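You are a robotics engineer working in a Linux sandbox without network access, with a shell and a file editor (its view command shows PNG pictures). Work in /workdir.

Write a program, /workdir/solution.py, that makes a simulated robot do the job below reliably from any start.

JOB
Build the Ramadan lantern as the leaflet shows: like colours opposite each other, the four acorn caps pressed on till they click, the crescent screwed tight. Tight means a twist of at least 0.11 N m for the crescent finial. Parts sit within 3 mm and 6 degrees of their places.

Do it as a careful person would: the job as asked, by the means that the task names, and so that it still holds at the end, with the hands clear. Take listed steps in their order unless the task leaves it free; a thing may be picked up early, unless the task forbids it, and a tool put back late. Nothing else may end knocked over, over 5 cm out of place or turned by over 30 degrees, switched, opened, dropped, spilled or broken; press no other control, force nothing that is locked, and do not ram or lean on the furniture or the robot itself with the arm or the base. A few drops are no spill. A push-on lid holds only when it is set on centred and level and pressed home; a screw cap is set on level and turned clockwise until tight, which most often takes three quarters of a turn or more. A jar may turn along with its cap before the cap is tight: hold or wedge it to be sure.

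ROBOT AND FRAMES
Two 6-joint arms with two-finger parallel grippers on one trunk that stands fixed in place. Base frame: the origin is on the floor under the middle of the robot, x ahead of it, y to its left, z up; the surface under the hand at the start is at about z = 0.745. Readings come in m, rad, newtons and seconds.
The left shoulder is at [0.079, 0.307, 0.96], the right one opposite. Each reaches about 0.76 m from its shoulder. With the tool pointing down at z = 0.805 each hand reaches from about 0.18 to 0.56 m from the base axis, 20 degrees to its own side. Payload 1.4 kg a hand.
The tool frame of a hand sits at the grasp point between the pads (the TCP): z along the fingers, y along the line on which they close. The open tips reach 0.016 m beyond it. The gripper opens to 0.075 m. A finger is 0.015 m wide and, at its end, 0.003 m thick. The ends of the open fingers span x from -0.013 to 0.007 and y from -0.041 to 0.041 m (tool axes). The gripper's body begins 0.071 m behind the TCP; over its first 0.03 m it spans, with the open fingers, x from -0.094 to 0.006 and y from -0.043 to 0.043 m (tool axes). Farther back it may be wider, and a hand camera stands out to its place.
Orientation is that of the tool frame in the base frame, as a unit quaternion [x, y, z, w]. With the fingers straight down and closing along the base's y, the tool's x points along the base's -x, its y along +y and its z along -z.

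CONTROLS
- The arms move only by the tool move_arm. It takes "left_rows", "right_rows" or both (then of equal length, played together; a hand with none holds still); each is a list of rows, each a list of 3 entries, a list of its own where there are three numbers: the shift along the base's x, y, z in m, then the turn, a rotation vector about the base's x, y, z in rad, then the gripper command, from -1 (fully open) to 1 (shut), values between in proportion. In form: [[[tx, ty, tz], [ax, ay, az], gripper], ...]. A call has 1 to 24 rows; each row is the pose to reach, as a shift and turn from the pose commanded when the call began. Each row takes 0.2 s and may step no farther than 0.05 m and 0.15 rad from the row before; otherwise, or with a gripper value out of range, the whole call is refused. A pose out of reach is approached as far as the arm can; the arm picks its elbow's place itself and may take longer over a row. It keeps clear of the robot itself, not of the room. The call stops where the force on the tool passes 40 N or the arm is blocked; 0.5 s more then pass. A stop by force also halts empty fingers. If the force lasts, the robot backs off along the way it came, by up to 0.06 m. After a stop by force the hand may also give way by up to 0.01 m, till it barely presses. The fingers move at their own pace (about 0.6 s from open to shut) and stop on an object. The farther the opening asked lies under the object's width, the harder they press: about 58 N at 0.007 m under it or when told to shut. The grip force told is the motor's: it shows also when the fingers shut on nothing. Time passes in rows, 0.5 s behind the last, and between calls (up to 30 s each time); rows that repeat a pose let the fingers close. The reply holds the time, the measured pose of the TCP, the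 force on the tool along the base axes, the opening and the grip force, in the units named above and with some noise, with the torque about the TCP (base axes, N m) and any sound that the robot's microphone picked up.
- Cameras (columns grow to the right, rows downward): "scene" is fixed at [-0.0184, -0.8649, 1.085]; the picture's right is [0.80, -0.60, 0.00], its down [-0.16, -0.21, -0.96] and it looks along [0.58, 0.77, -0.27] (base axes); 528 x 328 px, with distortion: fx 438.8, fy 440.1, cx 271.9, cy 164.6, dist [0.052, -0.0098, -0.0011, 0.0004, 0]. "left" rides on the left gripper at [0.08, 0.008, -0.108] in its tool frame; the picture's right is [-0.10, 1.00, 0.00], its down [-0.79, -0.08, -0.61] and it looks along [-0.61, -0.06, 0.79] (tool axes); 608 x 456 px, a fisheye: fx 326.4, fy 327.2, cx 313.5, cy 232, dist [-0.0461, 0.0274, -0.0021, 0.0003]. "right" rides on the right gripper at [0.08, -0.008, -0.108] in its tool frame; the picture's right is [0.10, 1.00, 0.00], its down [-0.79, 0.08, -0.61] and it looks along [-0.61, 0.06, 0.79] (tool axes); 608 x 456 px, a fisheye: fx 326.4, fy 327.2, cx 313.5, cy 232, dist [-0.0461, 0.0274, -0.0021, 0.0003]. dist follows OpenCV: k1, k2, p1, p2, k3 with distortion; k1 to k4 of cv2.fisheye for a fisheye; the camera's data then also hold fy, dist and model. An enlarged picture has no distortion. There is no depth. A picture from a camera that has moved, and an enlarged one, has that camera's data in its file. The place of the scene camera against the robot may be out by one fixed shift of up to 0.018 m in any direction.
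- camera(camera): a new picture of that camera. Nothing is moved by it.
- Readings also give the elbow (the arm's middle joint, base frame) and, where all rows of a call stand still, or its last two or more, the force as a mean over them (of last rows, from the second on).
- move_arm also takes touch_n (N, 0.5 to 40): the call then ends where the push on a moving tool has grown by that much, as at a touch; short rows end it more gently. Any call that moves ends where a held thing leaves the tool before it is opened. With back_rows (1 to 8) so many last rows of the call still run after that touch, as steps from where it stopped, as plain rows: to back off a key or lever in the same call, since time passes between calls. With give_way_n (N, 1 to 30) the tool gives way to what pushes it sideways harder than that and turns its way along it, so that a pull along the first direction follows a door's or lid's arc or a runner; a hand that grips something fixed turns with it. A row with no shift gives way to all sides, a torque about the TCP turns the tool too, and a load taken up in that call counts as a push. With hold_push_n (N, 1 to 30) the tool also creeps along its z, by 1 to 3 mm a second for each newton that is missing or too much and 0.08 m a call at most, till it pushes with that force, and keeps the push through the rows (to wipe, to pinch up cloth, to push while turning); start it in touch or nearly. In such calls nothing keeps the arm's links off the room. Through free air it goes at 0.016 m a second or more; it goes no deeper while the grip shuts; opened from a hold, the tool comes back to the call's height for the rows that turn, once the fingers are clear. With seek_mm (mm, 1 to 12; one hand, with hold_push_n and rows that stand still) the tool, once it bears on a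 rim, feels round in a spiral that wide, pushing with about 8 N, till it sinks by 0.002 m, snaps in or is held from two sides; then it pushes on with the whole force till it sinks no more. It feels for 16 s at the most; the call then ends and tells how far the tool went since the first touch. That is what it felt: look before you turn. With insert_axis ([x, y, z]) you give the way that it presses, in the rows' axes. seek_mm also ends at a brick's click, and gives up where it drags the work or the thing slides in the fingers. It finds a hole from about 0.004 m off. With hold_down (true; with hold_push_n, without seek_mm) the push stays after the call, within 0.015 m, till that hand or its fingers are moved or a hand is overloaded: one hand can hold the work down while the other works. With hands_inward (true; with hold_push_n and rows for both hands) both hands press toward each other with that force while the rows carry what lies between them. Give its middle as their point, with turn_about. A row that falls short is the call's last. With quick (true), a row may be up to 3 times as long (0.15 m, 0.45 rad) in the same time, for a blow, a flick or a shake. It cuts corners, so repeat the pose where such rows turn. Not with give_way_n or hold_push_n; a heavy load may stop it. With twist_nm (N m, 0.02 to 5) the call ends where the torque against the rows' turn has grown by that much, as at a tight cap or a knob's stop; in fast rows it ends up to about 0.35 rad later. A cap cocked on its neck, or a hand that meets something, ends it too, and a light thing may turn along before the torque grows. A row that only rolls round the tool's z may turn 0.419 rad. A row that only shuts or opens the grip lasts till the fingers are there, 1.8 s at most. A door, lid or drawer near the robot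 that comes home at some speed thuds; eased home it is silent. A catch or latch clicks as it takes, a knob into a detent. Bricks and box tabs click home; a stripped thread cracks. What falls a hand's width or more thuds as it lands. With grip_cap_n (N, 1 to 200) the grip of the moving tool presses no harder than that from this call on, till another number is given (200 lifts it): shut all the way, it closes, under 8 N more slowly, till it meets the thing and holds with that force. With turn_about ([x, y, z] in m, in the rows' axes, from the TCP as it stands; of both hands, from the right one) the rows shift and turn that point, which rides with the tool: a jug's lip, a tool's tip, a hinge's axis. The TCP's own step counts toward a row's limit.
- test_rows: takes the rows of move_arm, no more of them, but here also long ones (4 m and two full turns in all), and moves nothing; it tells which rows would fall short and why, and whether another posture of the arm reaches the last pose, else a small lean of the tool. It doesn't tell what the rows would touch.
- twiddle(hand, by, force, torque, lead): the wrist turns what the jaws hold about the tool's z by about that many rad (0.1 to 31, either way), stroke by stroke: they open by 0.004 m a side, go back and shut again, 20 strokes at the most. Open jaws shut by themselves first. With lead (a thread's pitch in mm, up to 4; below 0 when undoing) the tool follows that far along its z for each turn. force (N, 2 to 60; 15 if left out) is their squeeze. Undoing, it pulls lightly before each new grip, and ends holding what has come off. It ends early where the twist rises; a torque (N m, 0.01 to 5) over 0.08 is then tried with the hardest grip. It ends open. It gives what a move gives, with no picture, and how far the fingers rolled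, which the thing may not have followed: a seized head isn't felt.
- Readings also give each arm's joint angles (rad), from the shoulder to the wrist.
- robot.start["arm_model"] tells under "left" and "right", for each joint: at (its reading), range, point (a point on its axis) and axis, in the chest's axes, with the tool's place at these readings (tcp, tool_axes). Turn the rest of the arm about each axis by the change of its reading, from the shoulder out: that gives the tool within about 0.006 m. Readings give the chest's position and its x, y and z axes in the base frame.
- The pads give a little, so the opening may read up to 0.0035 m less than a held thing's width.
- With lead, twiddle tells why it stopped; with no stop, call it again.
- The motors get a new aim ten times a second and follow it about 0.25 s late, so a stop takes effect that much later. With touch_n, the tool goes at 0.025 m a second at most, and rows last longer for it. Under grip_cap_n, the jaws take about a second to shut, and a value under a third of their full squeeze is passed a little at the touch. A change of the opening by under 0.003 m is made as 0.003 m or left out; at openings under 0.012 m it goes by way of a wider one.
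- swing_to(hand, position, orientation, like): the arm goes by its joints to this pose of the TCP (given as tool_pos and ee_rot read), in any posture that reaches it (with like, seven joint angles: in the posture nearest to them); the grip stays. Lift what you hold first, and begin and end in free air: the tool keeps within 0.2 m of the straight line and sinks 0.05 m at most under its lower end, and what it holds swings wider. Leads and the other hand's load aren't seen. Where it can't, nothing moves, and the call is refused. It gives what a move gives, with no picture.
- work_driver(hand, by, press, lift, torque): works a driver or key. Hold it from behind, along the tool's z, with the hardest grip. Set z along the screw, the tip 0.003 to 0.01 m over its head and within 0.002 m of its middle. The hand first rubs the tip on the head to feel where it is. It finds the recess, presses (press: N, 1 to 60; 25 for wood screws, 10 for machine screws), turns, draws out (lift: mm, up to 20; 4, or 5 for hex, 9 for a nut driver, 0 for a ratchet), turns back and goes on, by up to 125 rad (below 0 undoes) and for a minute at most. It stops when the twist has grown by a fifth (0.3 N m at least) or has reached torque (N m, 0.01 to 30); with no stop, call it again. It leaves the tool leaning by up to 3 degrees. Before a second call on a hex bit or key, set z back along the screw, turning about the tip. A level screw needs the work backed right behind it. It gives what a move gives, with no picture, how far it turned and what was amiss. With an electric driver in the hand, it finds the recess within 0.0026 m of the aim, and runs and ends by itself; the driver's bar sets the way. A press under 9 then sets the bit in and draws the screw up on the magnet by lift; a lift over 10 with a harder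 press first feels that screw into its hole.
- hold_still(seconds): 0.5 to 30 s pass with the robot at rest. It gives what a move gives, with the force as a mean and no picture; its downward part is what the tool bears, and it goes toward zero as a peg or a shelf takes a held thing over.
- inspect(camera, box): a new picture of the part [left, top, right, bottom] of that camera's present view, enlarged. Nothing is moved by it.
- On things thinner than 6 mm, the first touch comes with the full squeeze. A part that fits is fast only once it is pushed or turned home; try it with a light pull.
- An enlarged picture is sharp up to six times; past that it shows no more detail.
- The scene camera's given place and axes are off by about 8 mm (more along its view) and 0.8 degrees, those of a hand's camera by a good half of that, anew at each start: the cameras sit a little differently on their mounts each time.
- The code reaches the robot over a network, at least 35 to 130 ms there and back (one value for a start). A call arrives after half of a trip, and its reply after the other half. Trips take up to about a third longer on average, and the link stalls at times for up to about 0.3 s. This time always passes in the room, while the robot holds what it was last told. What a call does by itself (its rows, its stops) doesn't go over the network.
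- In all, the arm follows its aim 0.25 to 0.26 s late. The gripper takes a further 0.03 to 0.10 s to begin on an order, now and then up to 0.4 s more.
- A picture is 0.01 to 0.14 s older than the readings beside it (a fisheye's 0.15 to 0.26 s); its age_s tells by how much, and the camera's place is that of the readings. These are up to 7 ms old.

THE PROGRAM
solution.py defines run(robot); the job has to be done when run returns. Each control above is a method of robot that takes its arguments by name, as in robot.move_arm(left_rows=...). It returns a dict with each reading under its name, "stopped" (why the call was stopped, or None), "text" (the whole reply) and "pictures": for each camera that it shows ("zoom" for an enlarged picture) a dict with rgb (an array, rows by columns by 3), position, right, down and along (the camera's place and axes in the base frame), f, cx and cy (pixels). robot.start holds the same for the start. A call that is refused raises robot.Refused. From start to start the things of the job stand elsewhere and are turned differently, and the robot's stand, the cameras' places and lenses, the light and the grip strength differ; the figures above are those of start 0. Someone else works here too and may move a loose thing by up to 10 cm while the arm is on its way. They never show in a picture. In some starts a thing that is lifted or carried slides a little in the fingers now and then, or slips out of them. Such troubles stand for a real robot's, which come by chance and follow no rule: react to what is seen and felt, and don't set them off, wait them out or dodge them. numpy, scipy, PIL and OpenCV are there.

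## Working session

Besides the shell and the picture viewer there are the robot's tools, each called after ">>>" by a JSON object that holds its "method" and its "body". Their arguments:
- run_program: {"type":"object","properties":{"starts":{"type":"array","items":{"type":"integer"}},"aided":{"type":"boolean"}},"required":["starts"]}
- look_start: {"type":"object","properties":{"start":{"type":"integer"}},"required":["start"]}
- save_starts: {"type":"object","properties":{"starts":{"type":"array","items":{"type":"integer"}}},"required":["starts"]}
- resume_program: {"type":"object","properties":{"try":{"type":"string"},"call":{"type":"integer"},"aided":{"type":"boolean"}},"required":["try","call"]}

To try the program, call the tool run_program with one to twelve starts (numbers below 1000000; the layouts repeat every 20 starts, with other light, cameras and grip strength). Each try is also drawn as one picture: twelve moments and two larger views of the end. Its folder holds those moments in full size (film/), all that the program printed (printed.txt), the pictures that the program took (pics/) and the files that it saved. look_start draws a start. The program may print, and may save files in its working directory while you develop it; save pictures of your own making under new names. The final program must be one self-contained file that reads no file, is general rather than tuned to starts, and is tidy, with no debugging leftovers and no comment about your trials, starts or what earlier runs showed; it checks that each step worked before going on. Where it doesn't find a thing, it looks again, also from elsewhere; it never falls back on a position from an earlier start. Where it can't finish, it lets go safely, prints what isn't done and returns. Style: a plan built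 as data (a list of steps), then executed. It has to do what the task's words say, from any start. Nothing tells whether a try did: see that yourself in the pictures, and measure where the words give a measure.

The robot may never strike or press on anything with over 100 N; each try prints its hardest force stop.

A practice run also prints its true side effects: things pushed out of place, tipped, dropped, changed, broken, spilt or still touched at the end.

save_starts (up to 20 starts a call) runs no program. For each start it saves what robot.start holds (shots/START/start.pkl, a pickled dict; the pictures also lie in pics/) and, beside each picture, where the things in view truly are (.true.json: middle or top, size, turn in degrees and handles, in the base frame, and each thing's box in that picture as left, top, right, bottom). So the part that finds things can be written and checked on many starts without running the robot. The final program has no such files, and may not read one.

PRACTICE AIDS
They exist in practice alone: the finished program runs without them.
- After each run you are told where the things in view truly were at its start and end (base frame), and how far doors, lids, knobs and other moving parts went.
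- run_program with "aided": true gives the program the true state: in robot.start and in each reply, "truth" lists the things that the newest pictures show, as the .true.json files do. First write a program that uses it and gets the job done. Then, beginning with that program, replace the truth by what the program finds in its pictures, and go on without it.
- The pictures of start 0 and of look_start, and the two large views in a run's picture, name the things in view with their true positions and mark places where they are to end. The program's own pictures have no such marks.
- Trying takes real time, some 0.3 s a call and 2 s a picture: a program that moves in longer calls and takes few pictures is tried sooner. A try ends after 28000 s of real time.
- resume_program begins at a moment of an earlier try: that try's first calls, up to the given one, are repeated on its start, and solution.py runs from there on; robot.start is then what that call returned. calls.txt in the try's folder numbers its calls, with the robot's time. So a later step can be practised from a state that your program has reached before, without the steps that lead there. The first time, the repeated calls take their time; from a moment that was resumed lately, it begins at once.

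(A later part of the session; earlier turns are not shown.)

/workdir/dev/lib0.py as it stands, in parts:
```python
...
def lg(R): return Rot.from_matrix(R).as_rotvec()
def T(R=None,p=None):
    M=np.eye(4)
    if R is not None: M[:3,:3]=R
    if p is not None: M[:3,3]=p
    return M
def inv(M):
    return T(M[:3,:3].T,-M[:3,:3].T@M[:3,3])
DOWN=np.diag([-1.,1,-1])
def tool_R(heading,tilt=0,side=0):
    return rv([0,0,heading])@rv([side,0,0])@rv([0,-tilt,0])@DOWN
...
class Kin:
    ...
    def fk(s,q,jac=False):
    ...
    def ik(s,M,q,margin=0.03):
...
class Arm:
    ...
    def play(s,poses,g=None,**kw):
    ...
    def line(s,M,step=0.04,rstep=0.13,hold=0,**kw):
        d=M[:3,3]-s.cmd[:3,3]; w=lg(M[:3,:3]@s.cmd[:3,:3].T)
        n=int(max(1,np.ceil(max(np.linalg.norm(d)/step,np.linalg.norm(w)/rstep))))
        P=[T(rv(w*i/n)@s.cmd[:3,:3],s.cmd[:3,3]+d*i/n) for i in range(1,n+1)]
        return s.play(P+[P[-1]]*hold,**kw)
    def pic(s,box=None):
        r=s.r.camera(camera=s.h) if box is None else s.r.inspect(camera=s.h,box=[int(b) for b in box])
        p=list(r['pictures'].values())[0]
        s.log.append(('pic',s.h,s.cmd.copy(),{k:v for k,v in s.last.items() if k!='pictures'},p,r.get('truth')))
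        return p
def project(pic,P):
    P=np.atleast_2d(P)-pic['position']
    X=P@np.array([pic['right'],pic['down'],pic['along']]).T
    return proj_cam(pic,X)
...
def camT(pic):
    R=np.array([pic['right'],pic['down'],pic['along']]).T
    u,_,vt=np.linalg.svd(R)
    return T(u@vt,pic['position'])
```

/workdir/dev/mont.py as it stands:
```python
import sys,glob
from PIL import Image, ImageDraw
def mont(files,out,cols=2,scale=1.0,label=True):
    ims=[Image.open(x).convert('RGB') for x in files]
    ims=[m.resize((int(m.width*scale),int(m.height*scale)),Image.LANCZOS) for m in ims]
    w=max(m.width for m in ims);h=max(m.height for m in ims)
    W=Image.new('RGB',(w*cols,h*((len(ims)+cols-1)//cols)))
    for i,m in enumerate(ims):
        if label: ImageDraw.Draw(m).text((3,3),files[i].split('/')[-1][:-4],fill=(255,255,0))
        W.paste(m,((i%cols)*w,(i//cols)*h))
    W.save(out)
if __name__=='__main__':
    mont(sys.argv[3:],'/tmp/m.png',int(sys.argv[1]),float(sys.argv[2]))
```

View /tmp/m.png

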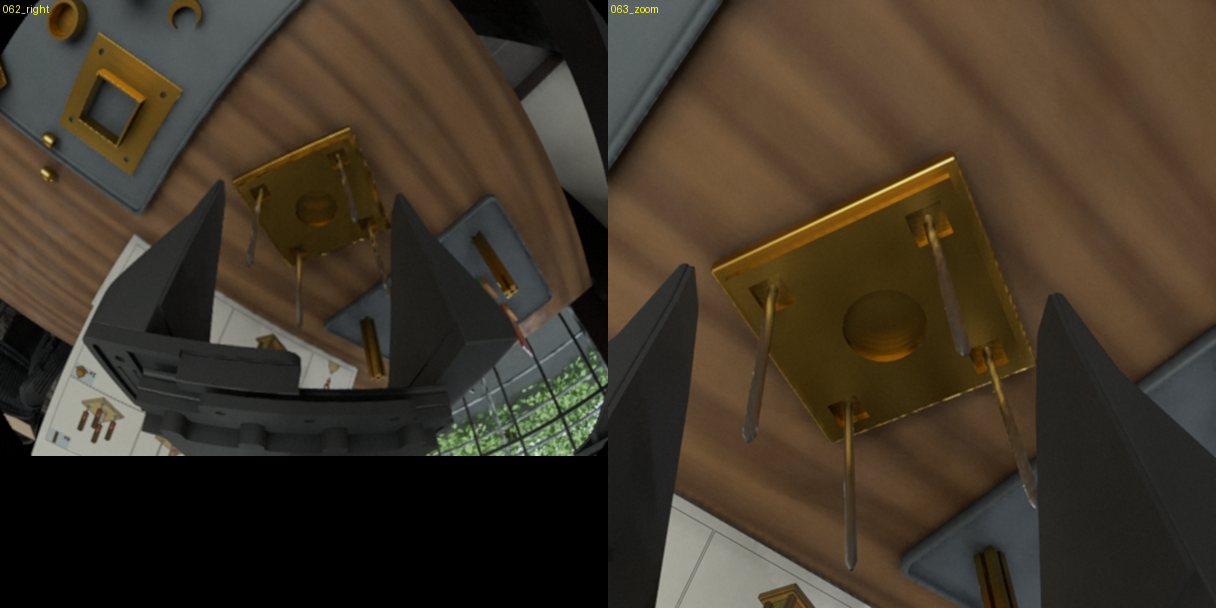

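```bash
cd /workdir; python3 - <<'E'
import pickle,numpy as np
from PIL import Image
W=Image.new('RGB',(365*4,274*5))
for s in range(20):
    d=pickle.load(open(f'shots/{s}/start.pkl','rb'))
    W.paste(Image.fromarray(d['pictures']['right']['rgb']).resize((365,274),Image.LANCZOS),((s%4)*365,(s//4)*274))
W.save('/tmp/m.png')
W=Image.new('RGB',(365*4,227*5))
for s in range(20):
    d=pickle.load(open(f'shots/{s}/start.pkl','rb'))
    W.paste(Image.fromarray(d['pictures']['scene']['rgb']).resize((365,227),Image.LANCZOS),((s%4)*365,(s//4)*227))
W.save('/tmp/m2.png')
E
```

```text
(no output)
```

View /tmp/m.png

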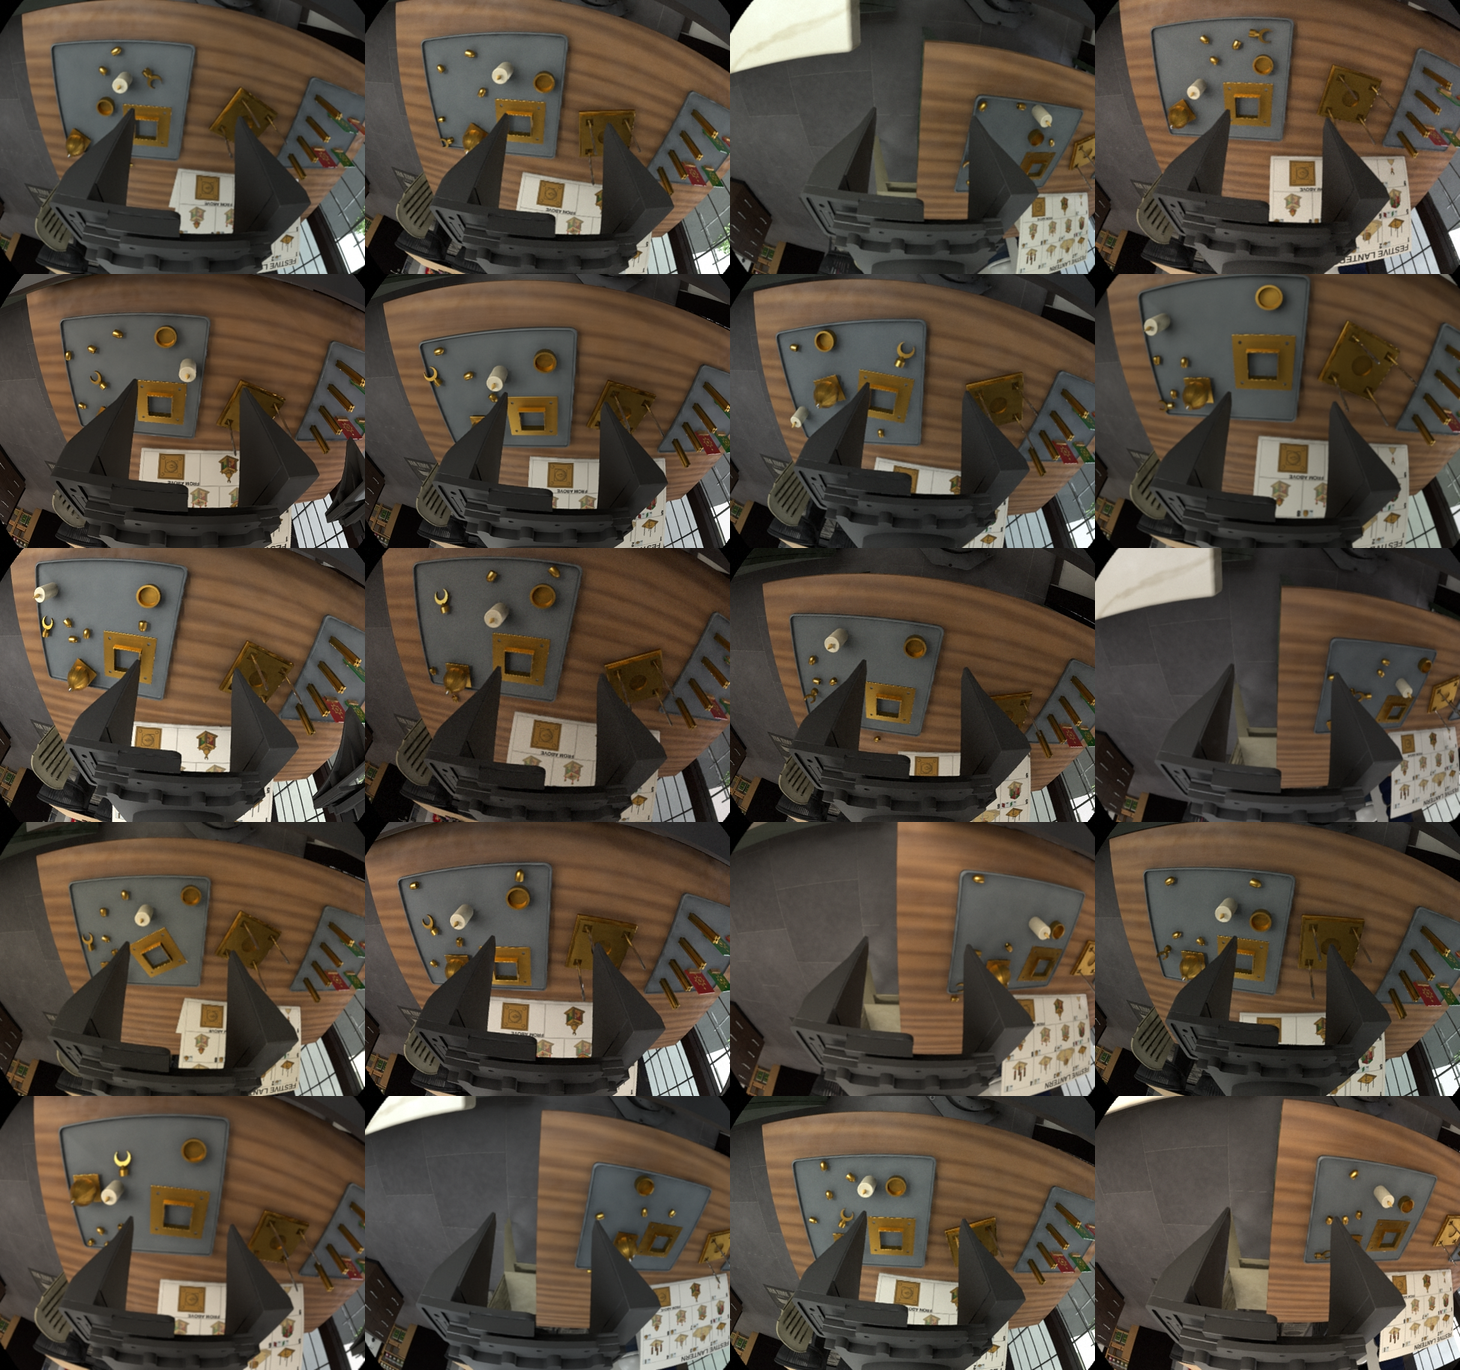

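View /tmp/m2.png

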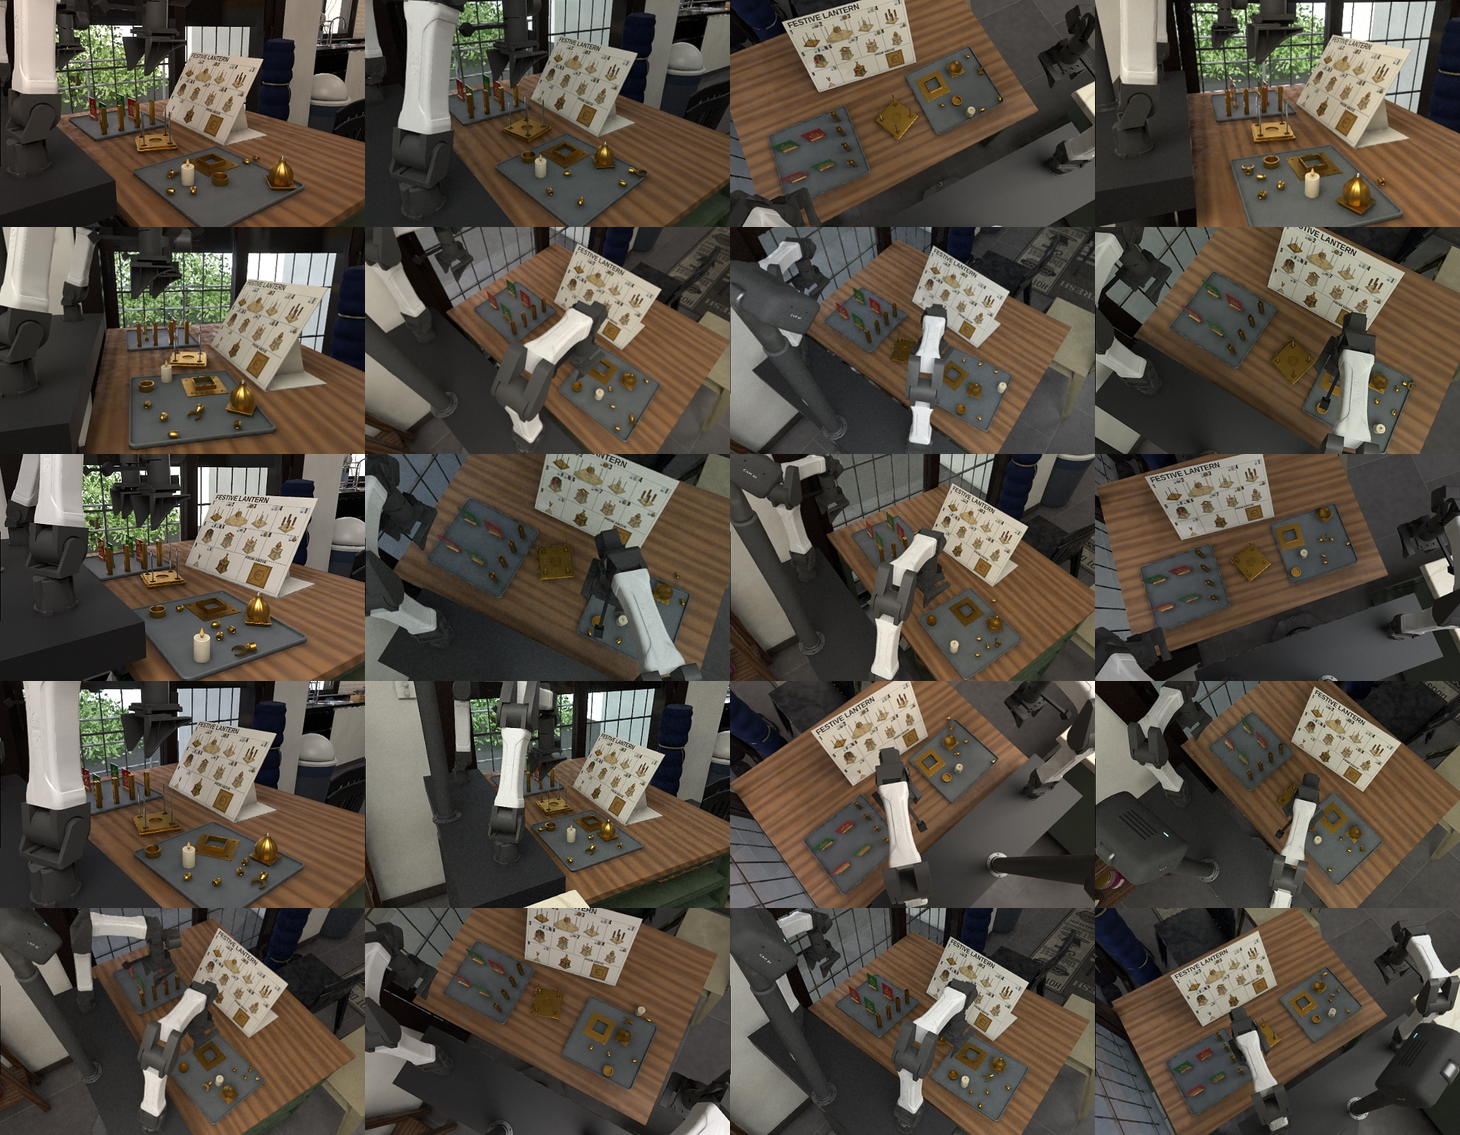

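```bash
cd /workdir; cat >> dev/lib0.py <<'E'
def mount(start,hand):
    M=T(Rot.from_quat(start[hand+'_ee_rot']).as_matrix(),start[hand+'_tool_pos'])
    return inv(M)@camT(start['pictures'][hand])
def view_pose(X,P,dist,heading,tilt,side=0,up=0.15):
    R=tool_R(heading,tilt,side)
    d=R@X[:3,:3]@np.array([0,-np.sin(up),np.cos(up)])
    return T(R,np.array(P)-dist*d-R@X[:3,3])
def jmove(a,M,hold=1):
    q0=a.k.ik(a.cmd,a.q,0.0); q0=a.q if q0 is None else q0
    q1=a.k.ik(M,q0)
    if q1 is None: return False
    n=1
    while True:
        P=[a.cmd]+[a.k.fk(q0+(q1-q0)*i/n) for i in range(1,n+1)]
        if all(np.linalg.norm(A[:3,3]-B[:3,3])<0.045 and np.linalg.norm(lg(A[:3,:3]@B[:3,:3].T))<0.14 for A,B in zip(P,P[1:])): break
        n+=1
    a.play(P[1:]+[P[-1]]*hold); return True
def zoom_on(a,p,P,rad):
    uv=project(p,P)[0]; h=max(51,rad/np.linalg.norm(np.array(P)-p['position'])*p['f'])
    return a.pic([max(0,uv[0]-h),max(0,uv[1]-h),min(608,uv[0]+h),min(456,uv[1]+h)])
E
cat > solution.py <<'E'
import sys; sys.path.insert(0,'/workdir/dev')
from lib0 import *
def run(robot):
    log=[]; rng=np.random.default_rng(1)
    B=[t for t in robot.start['truth'] if 'base' in t['name']][0]['centre']
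    B=np.array([B[0],B[1],0.79])
    for hand in ('right','left'):
        a=Arm(robot,hand,log); X=mount(robot.start,hand); home=a.cmd.copy()
        sh=np.array([0.06,0.3 if hand=='left' else -0.3]); az=np.arctan2(*(B[:2]-sh)[::-1])
        n=0
        while n<26:
            M=view_pose(X,B,rng.uniform(0.2,0.33),az+rng.uniform(-1.5,1.5),rng.uniform(-0.3,0.7),rng.uniform(-0.5,0.5),rng.uniform(0.05,0.3))
            if M[2,3]<0.915 or (M@X)[2,3]<0.93 or M[0,3]>B[0]+0.02 or a.k.ik(M,a.q,0.06) is None: continue
            if np.linalg.norm(lg(M[:3,:3]@a.cmd[:3,:3].T))>1.3: continue
            jmove(a,M,2); p=a.pic(); zoom_on(a,p,B,0.10); n+=1
        jmove(a,T(DOWN,[0.25,np.sign(sh[1])*0.42,0.98]))
    pickle.dump((robot.start,log),open('log.pkl','wb'))
E
```

```text
(no output)
```

>>> {"method": "run_program", "body": {"starts": [0,8], "aided": true}}

```text
start 0: the program ran to its end; ended at 128 s after 158 calls; force stops 0; side effects: none; picture: runs/006_start0/film.png
truly, at the start (base frame, m): brass lantern base middle [0.446, -0.078, 0.805], turned -113.0 degrees; grooved pillar middle [0.349, 0.107, 0.797], turned -90.0 degrees; grooved pillar middle [0.413, 0.107, 0.797], turned -90.0 degrees; grooved pillar middle [0.477, 0.107, 0.797], turned -90.0 degrees; grooved pillar middle [0.541, 0.107, 0.797], turned -90.0 degrees; red glass pane middle [0.385, 0.307, 0.794], turned -90.0 degrees; green glass pane middle [0.385, 0.202, 0.794], turned -90.0 degrees; green glass pane middle [0.505, 0.307, 0.794], turned -90.0 degrees; red glass pane middle [0.505, 0.202, 0.794], turned -90.0 degrees; candle holder middle [0.436, -0.394, 0.759], turned 167.0 degrees; battery candle middle [0.374, -0.35, 0.781], turned 69.0 degrees; lantern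 top plate middle [0.487, -0.303, 0.758], turned -90.0 degrees; lantern dome middle [0.541, -0.486, 0.786], turned -128.0 degrees; acorn cap middle [0.313, -0.367, 0.757], turned 33.0 degrees; acorn cap middle [0.354, -0.397, 0.757], turned 136.0 degrees; acorn cap middle [0.611, -0.35, 0.752], turned 13.0 degrees
truly, at the end (base frame, m): brass lantern base middle [0.446, -0.078, 0.805], turned -113.0 degrees; grooved pillar middle [0.349, 0.107, 0.797], turned -90.0 degrees; grooved pillar middle [0.413, 0.107, 0.797], turned -90.0 degrees; grooved pillar middle [0.477, 0.107, 0.797], turned -90.0 degrees; grooved pillar middle [0.541, 0.107, 0.797], turned -90.0 degrees; red glass pane middle [0.385, 0.307, 0.794], turned -90.0 degrees; green glass pane middle [0.385, 0.202, 0.794], turned -90.0 degrees; green glass pane middle [0.505, 0.307, 0.794], turned -90.0 degrees; red glass pane middle [0.505, 0.202, 0.794], turned -90.0 degrees; candle holder middle [0.436, -0.394, 0.759], turned 167.0 degrees; battery candle middle [0.374, -0.35, 0.781], turned 69.0 degrees; lantern top plate middle [0.487, -0.303, 0.758], turned -90.0 degrees; lantern dome middle [0.541, -0.486, 0.786], turned -128.0 degrees; acorn cap middle [0.313, -0.367, 0.757], turned 33.0 degrees; acorn cap middle [0.354, -0.397, 0.757], turned 136.0 degrees; acorn cap middle [0.611, -0.35, 0.752], turned 13.0 degrees

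start 8: the program ran to its end; ended at 110 s after 158 calls; force stops 0; side effects: none; picture: runs/006_start8/film.png
truly, at the start (base frame, m): brass lantern base middle [0.423, 0.008, 0.805], turned -104.0 degrees; grooved pillar middle [0.299, 0.157, 0.797], turned -90.0 degrees; grooved pillar middle [0.363, 0.157, 0.797], turned -90.0 degrees; grooved pillar middle [0.427, 0.157, 0.797], turned -90.0 degrees; grooved pillar middle [0.491, 0.157, 0.797], turned -90.0 degrees; red glass pane middle [0.335, 0.357, 0.794], turned -90.0 degrees; green glass pane middle [0.335, 0.252, 0.794], turned -90.0 degrees; green glass pane middle [0.455, 0.357, 0.794], turned -90.0 degrees; red glass pane middle [0.455, 0.252, 0.794], turned -90.0 degrees; candle holder middle [0.29, -0.221, 0.759], turned -94.0 degrees; battery candle middle [0.275, -0.429, 0.781], turned 166.0 degrees; lantern top plate middle [0.422, -0.261, 0.758], turned -94.0 degrees; lantern dome middle [0.468, -0.376, 0.786], turned 48.0 degrees; acorn cap middle [0.368, -0.348, 0.757], turned 160.0 degrees; acorn cap middle [0.348, -0.231, 0.757], turned 3.0 degrees; acorn cap middle [0.384, -0.383, 0.757], turned 138.0 degrees
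truly, at the end (base frame, m): brass lantern base middle [0.423, 0.008, 0.805], turned -104.0 degrees; grooved pillar middle [0.299, 0.157, 0.797], turned -90.0 degrees; grooved pillar middle [0.363, 0.157, 0.797], turned -90.0 degrees; grooved pillar middle [0.427, 0.157, 0.797], turned -90.0 degrees; grooved pillar middle [0.491, 0.157, 0.797], turned -90.0 degrees; red glass pane middle [0.335, 0.357, 0.794], turned -90.0 degrees; green glass pane middle [0.335, 0.252, 0.794], turned -90.0 degrees; green glass pane middle [0.455, 0.357, 0.794], turned -90.0 degrees; red glass pane middle [0.455, 0.252, 0.794], turned -90.0 degrees; candle holder middle [0.29, -0.221, 0.759], turned -94.0 degrees; battery candle middle [0.275, -0.429, 0.781], turned 166.0 degrees; lantern top plate middle [0.422, -0.261, 0.758], turned -94.0 degrees; lantern dome middle [0.468, -0.376, 0.786], turned 48.0 degrees; acorn cap middle [0.368, -0.348, 0.757], turned 160.0 degrees; acorn cap middle [0.348, -0.231, 0.757], turned 3.0 degrees; acorn cap middle [0.384, -0.383, 0.757], turned 138.0 degrees
```

```bash
cd /workdir; cat > solution.py <<'E'
import sys; sys.path.insert(0,'/workdir/dev')
from lib0 import *
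def run(robot):
    log=[]
    def look(a,X,P,dist,head,tilt,rad,up=0.25):
        M=view_pose(X,P,dist,head,tilt,0,up)
        print(P,M[:3,3],(M@X)[:3,3])
        if a.k.ik(M,a.q) is None: print('no ik'); return
        U=a.cmd.copy(); U[2,3]=max(U[2,3],0.92); a.line(U)
        U=M.copy(); U[2,3]=max(U[2,3],0.92); jmove(a,U,0); a.line(M,hold=2)
        p=a.pic(); zoom_on(a,p,P,rad)
    a=Arm(robot,'right',log); X=mount(robot.start,'right')
    look(a,X,[0.36,-0.29,0.757],0.17,0.6,-0.1,0.045)
    look(a,X,[0.36,-0.29,0.757],0.17,1.3,0.1,0.045)
    look(a,X,[0.487,-0.303,0.757],0.19,0.0,-0.2,0.08)
    look(a,X,[0.541,-0.486,0.79],0.2,-1.2,0.3,0.06)
    look(a,X,[0.436,-0.394,0.757],0.21,-0.8,-0.1,0.04)
    look(a,X,[0.313,-0.367,0.757],0.2,-1.0,0.0,0.035)
    look(a,X,[0.446,-0.078,0.76],0.26,0.5,-0.25,0.08)
    jmove(a,T(DOWN,[0.25,-0.42,0.98]))
    a=Arm(robot,'left',log); X=mount(robot.start,'left')
    look(a,X,[0.349,0.107,0.845],0.16,-0.3,-0.2,0.02)
    look(a,X,[0.349,0.107,0.81],0.17,0,0.3,0.06,0.1)
    look(a,X,[0.385,0.307,0.80],0.18,0,0.3,0.07,0.1)
    look(a,X,[0.385,0.307,0.80],0.19,-1.57,0.1,0.07,0.0)
    look(a,X,[0.385,0.202,0.80],0.19,-0.8,0.1,0.07,0.1)
    pickle.dump((robot.start,log),open('log.pkl','wb'))
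E
```

```text
(no output)
```

>>> {"method": "run_program", "body": {"starts": [0]}}

```text
start 0: the program ran to its end; ended at 50 s after 50 calls; force stops 0; side effects: none; picture: runs/007_start0/film.png
truly, at the start (base frame, m): brass lantern base middle [0.446, -0.078, 0.805], turned -113.0 degrees; grooved pillar middle [0.349, 0.107, 0.797], turned -90.0 degrees; grooved pillar middle [0.413, 0.107, 0.797], turned -90.0 degrees; grooved pillar middle [0.477, 0.107, 0.797], turned -90.0 degrees; grooved pillar middle [0.541, 0.107, 0.797], turned -90.0 degrees; red glass pane middle [0.385, 0.307, 0.794], turned -90.0 degrees; green glass pane middle [0.385, 0.202, 0.794], turned -90.0 degrees; green glass pane middle [0.505, 0.307, 0.794], turned -90.0 degrees; red glass pane middle [0.505, 0.202, 0.794], turned -90.0 degrees; candle holder middle [0.436, -0.394, 0.759], turned 167.0 degrees; battery candle middle [0.374, -0.35, 0.781], turned 69.0 degrees; lantern top plate middle [0.487, -0.303, 0.758], turned -90.0 degrees; lantern dome middle [0.541, -0.486, 0.786], turned -128.0 degrees; acorn cap middle [0.313, -0.367, 0.757], turned 33.0 degrees; acorn cap middle [0.354, -0.397, 0.757], turned 136.0 degrees; acorn cap middle [0.611, -0.35, 0.752], turned 13.0 degrees
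truly, at the end (base frame, m): brass lantern base middle [0.446, -0.078, 0.805], turned -113.0 degrees; grooved pillar middle [0.349, 0.107, 0.797], turned -90.0 degrees; grooved pillar middle [0.413, 0.107, 0.797], turned -90.0 degrees; grooved pillar middle [0.477, 0.107, 0.797], turned -90.0 degrees; grooved pillar middle [0.541, 0.107, 0.797], turned -90.0 degrees; red glass pane middle [0.385, 0.307, 0.794], turned -90.0 degrees; green glass pane middle [0.385, 0.202, 0.794], turned -90.0 degrees; green glass pane middle [0.505, 0.307, 0.794], turned -90.0 degrees; red glass pane middle [0.505, 0.202, 0.794], turned -90.0 degrees; candle holder middle [0.436, -0.394, 0.759], turned 167.0 degrees; battery candle middle [0.374, -0.35, 0.781], turned 69.0 degrees; lantern top plate middle [0.487, -0.303, 0.758], turned -90.0 degrees; lantern dome middle [0.541, -0.486, 0.786], turned -128.0 degrees; acorn cap middle [0.313, -0.367, 0.757], turned 33.0 degrees; acorn cap middle [0.354, -0.397, 0.757], turned 136.0 degrees; acorn cap middle [0.611, -0.35, 0.752], turned 13.0 degrees
[0.36, -0.29, 0.757] [ 0.3727 -0.2781  0.8038] [ 0.3213 -0.3242  0.919 ]
[0.36, -0.29, 0.757] [ 0.3595 -0.282   0.8063] [ 0.3441 -0.3711  0.9055]
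[0.487, -0.303, 0.757] [ 0.5047 -0.3011  0.8214] [ 0.4481 -0.3102  0.9428]
no ik
[0.541, -0.486, 0.79] [ 0.5345 -0.4651  0.8626] [ 0.487  -0.3678  0.942 ]
[0.436, -0.394, 0.757] [ 0.4404 -0.3969  0.8419] [ 0.3862 -0.3541  0.9571]
[0.313, -0.367, 0.757] [ 0.3146 -0.3667  0.8328] [ 0.264  -0.3046  0.9406]
[0.446, -0.078, 0.76] [ 0.4551 -0.0739  0.8925] [ 0.4151 -0.106   1.0166]
no ik
[0.349, 0.107, 0.845] [0.3722 0.0985 0.8785] [0.3195 0.1231 1.0014]
[0.349, 0.107, 0.81] [0.3302 0.1083 0.8408] [0.2207 0.1163 0.9211]
[0.385, 0.307, 0.8] [0.3586 0.3089 0.8374] [0.2491 0.3168 0.9176]
[0.385, 0.307, 0.8] [0.3889 0.3459 0.8374] [0.3968 0.4372 0.9378]
[0.385, 0.202, 0.8] [0.3697 0.2213 0.8498] [0.3117 0.2924 0.9502]
```

```bash
cd /workdir; rm /tmp/m.png; python3 dev/mont.py 3 0.8 $(ls runs/007_start0/pics/*zoom.png)
```

```text
(no output)
```

View /tmp/m.png

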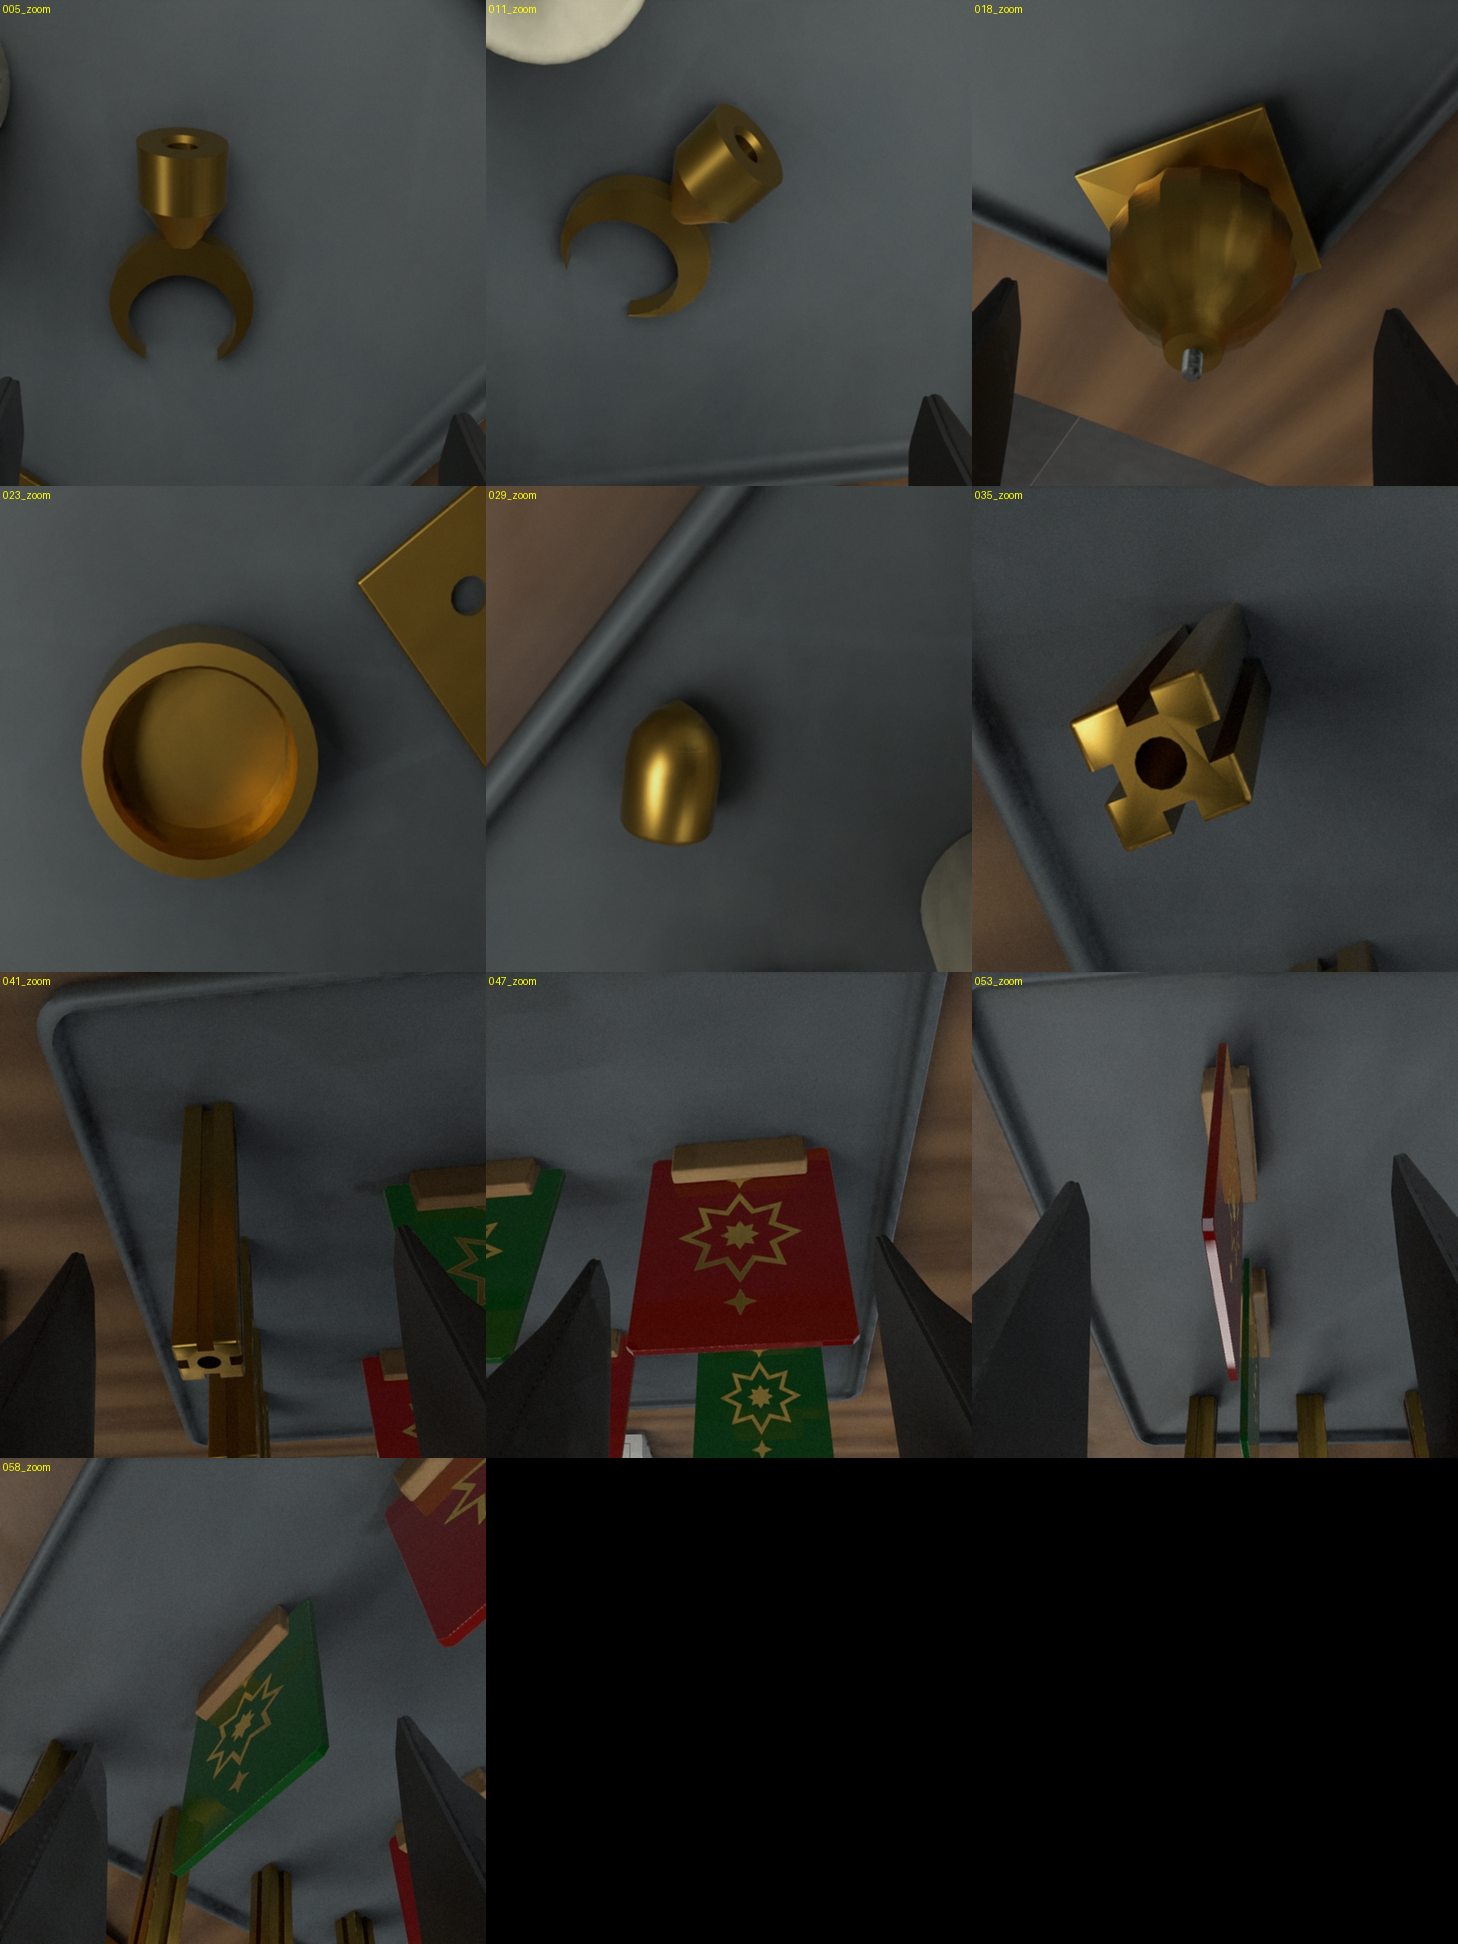

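```bash
cd /workdir
rm /tmp/m.png; f=$(ls runs/006_start8/pics/*zoom.png | awk 'NR%9==1'); python3 dev/mont.py 3 0.8 $f
```

```text
(no output)
```

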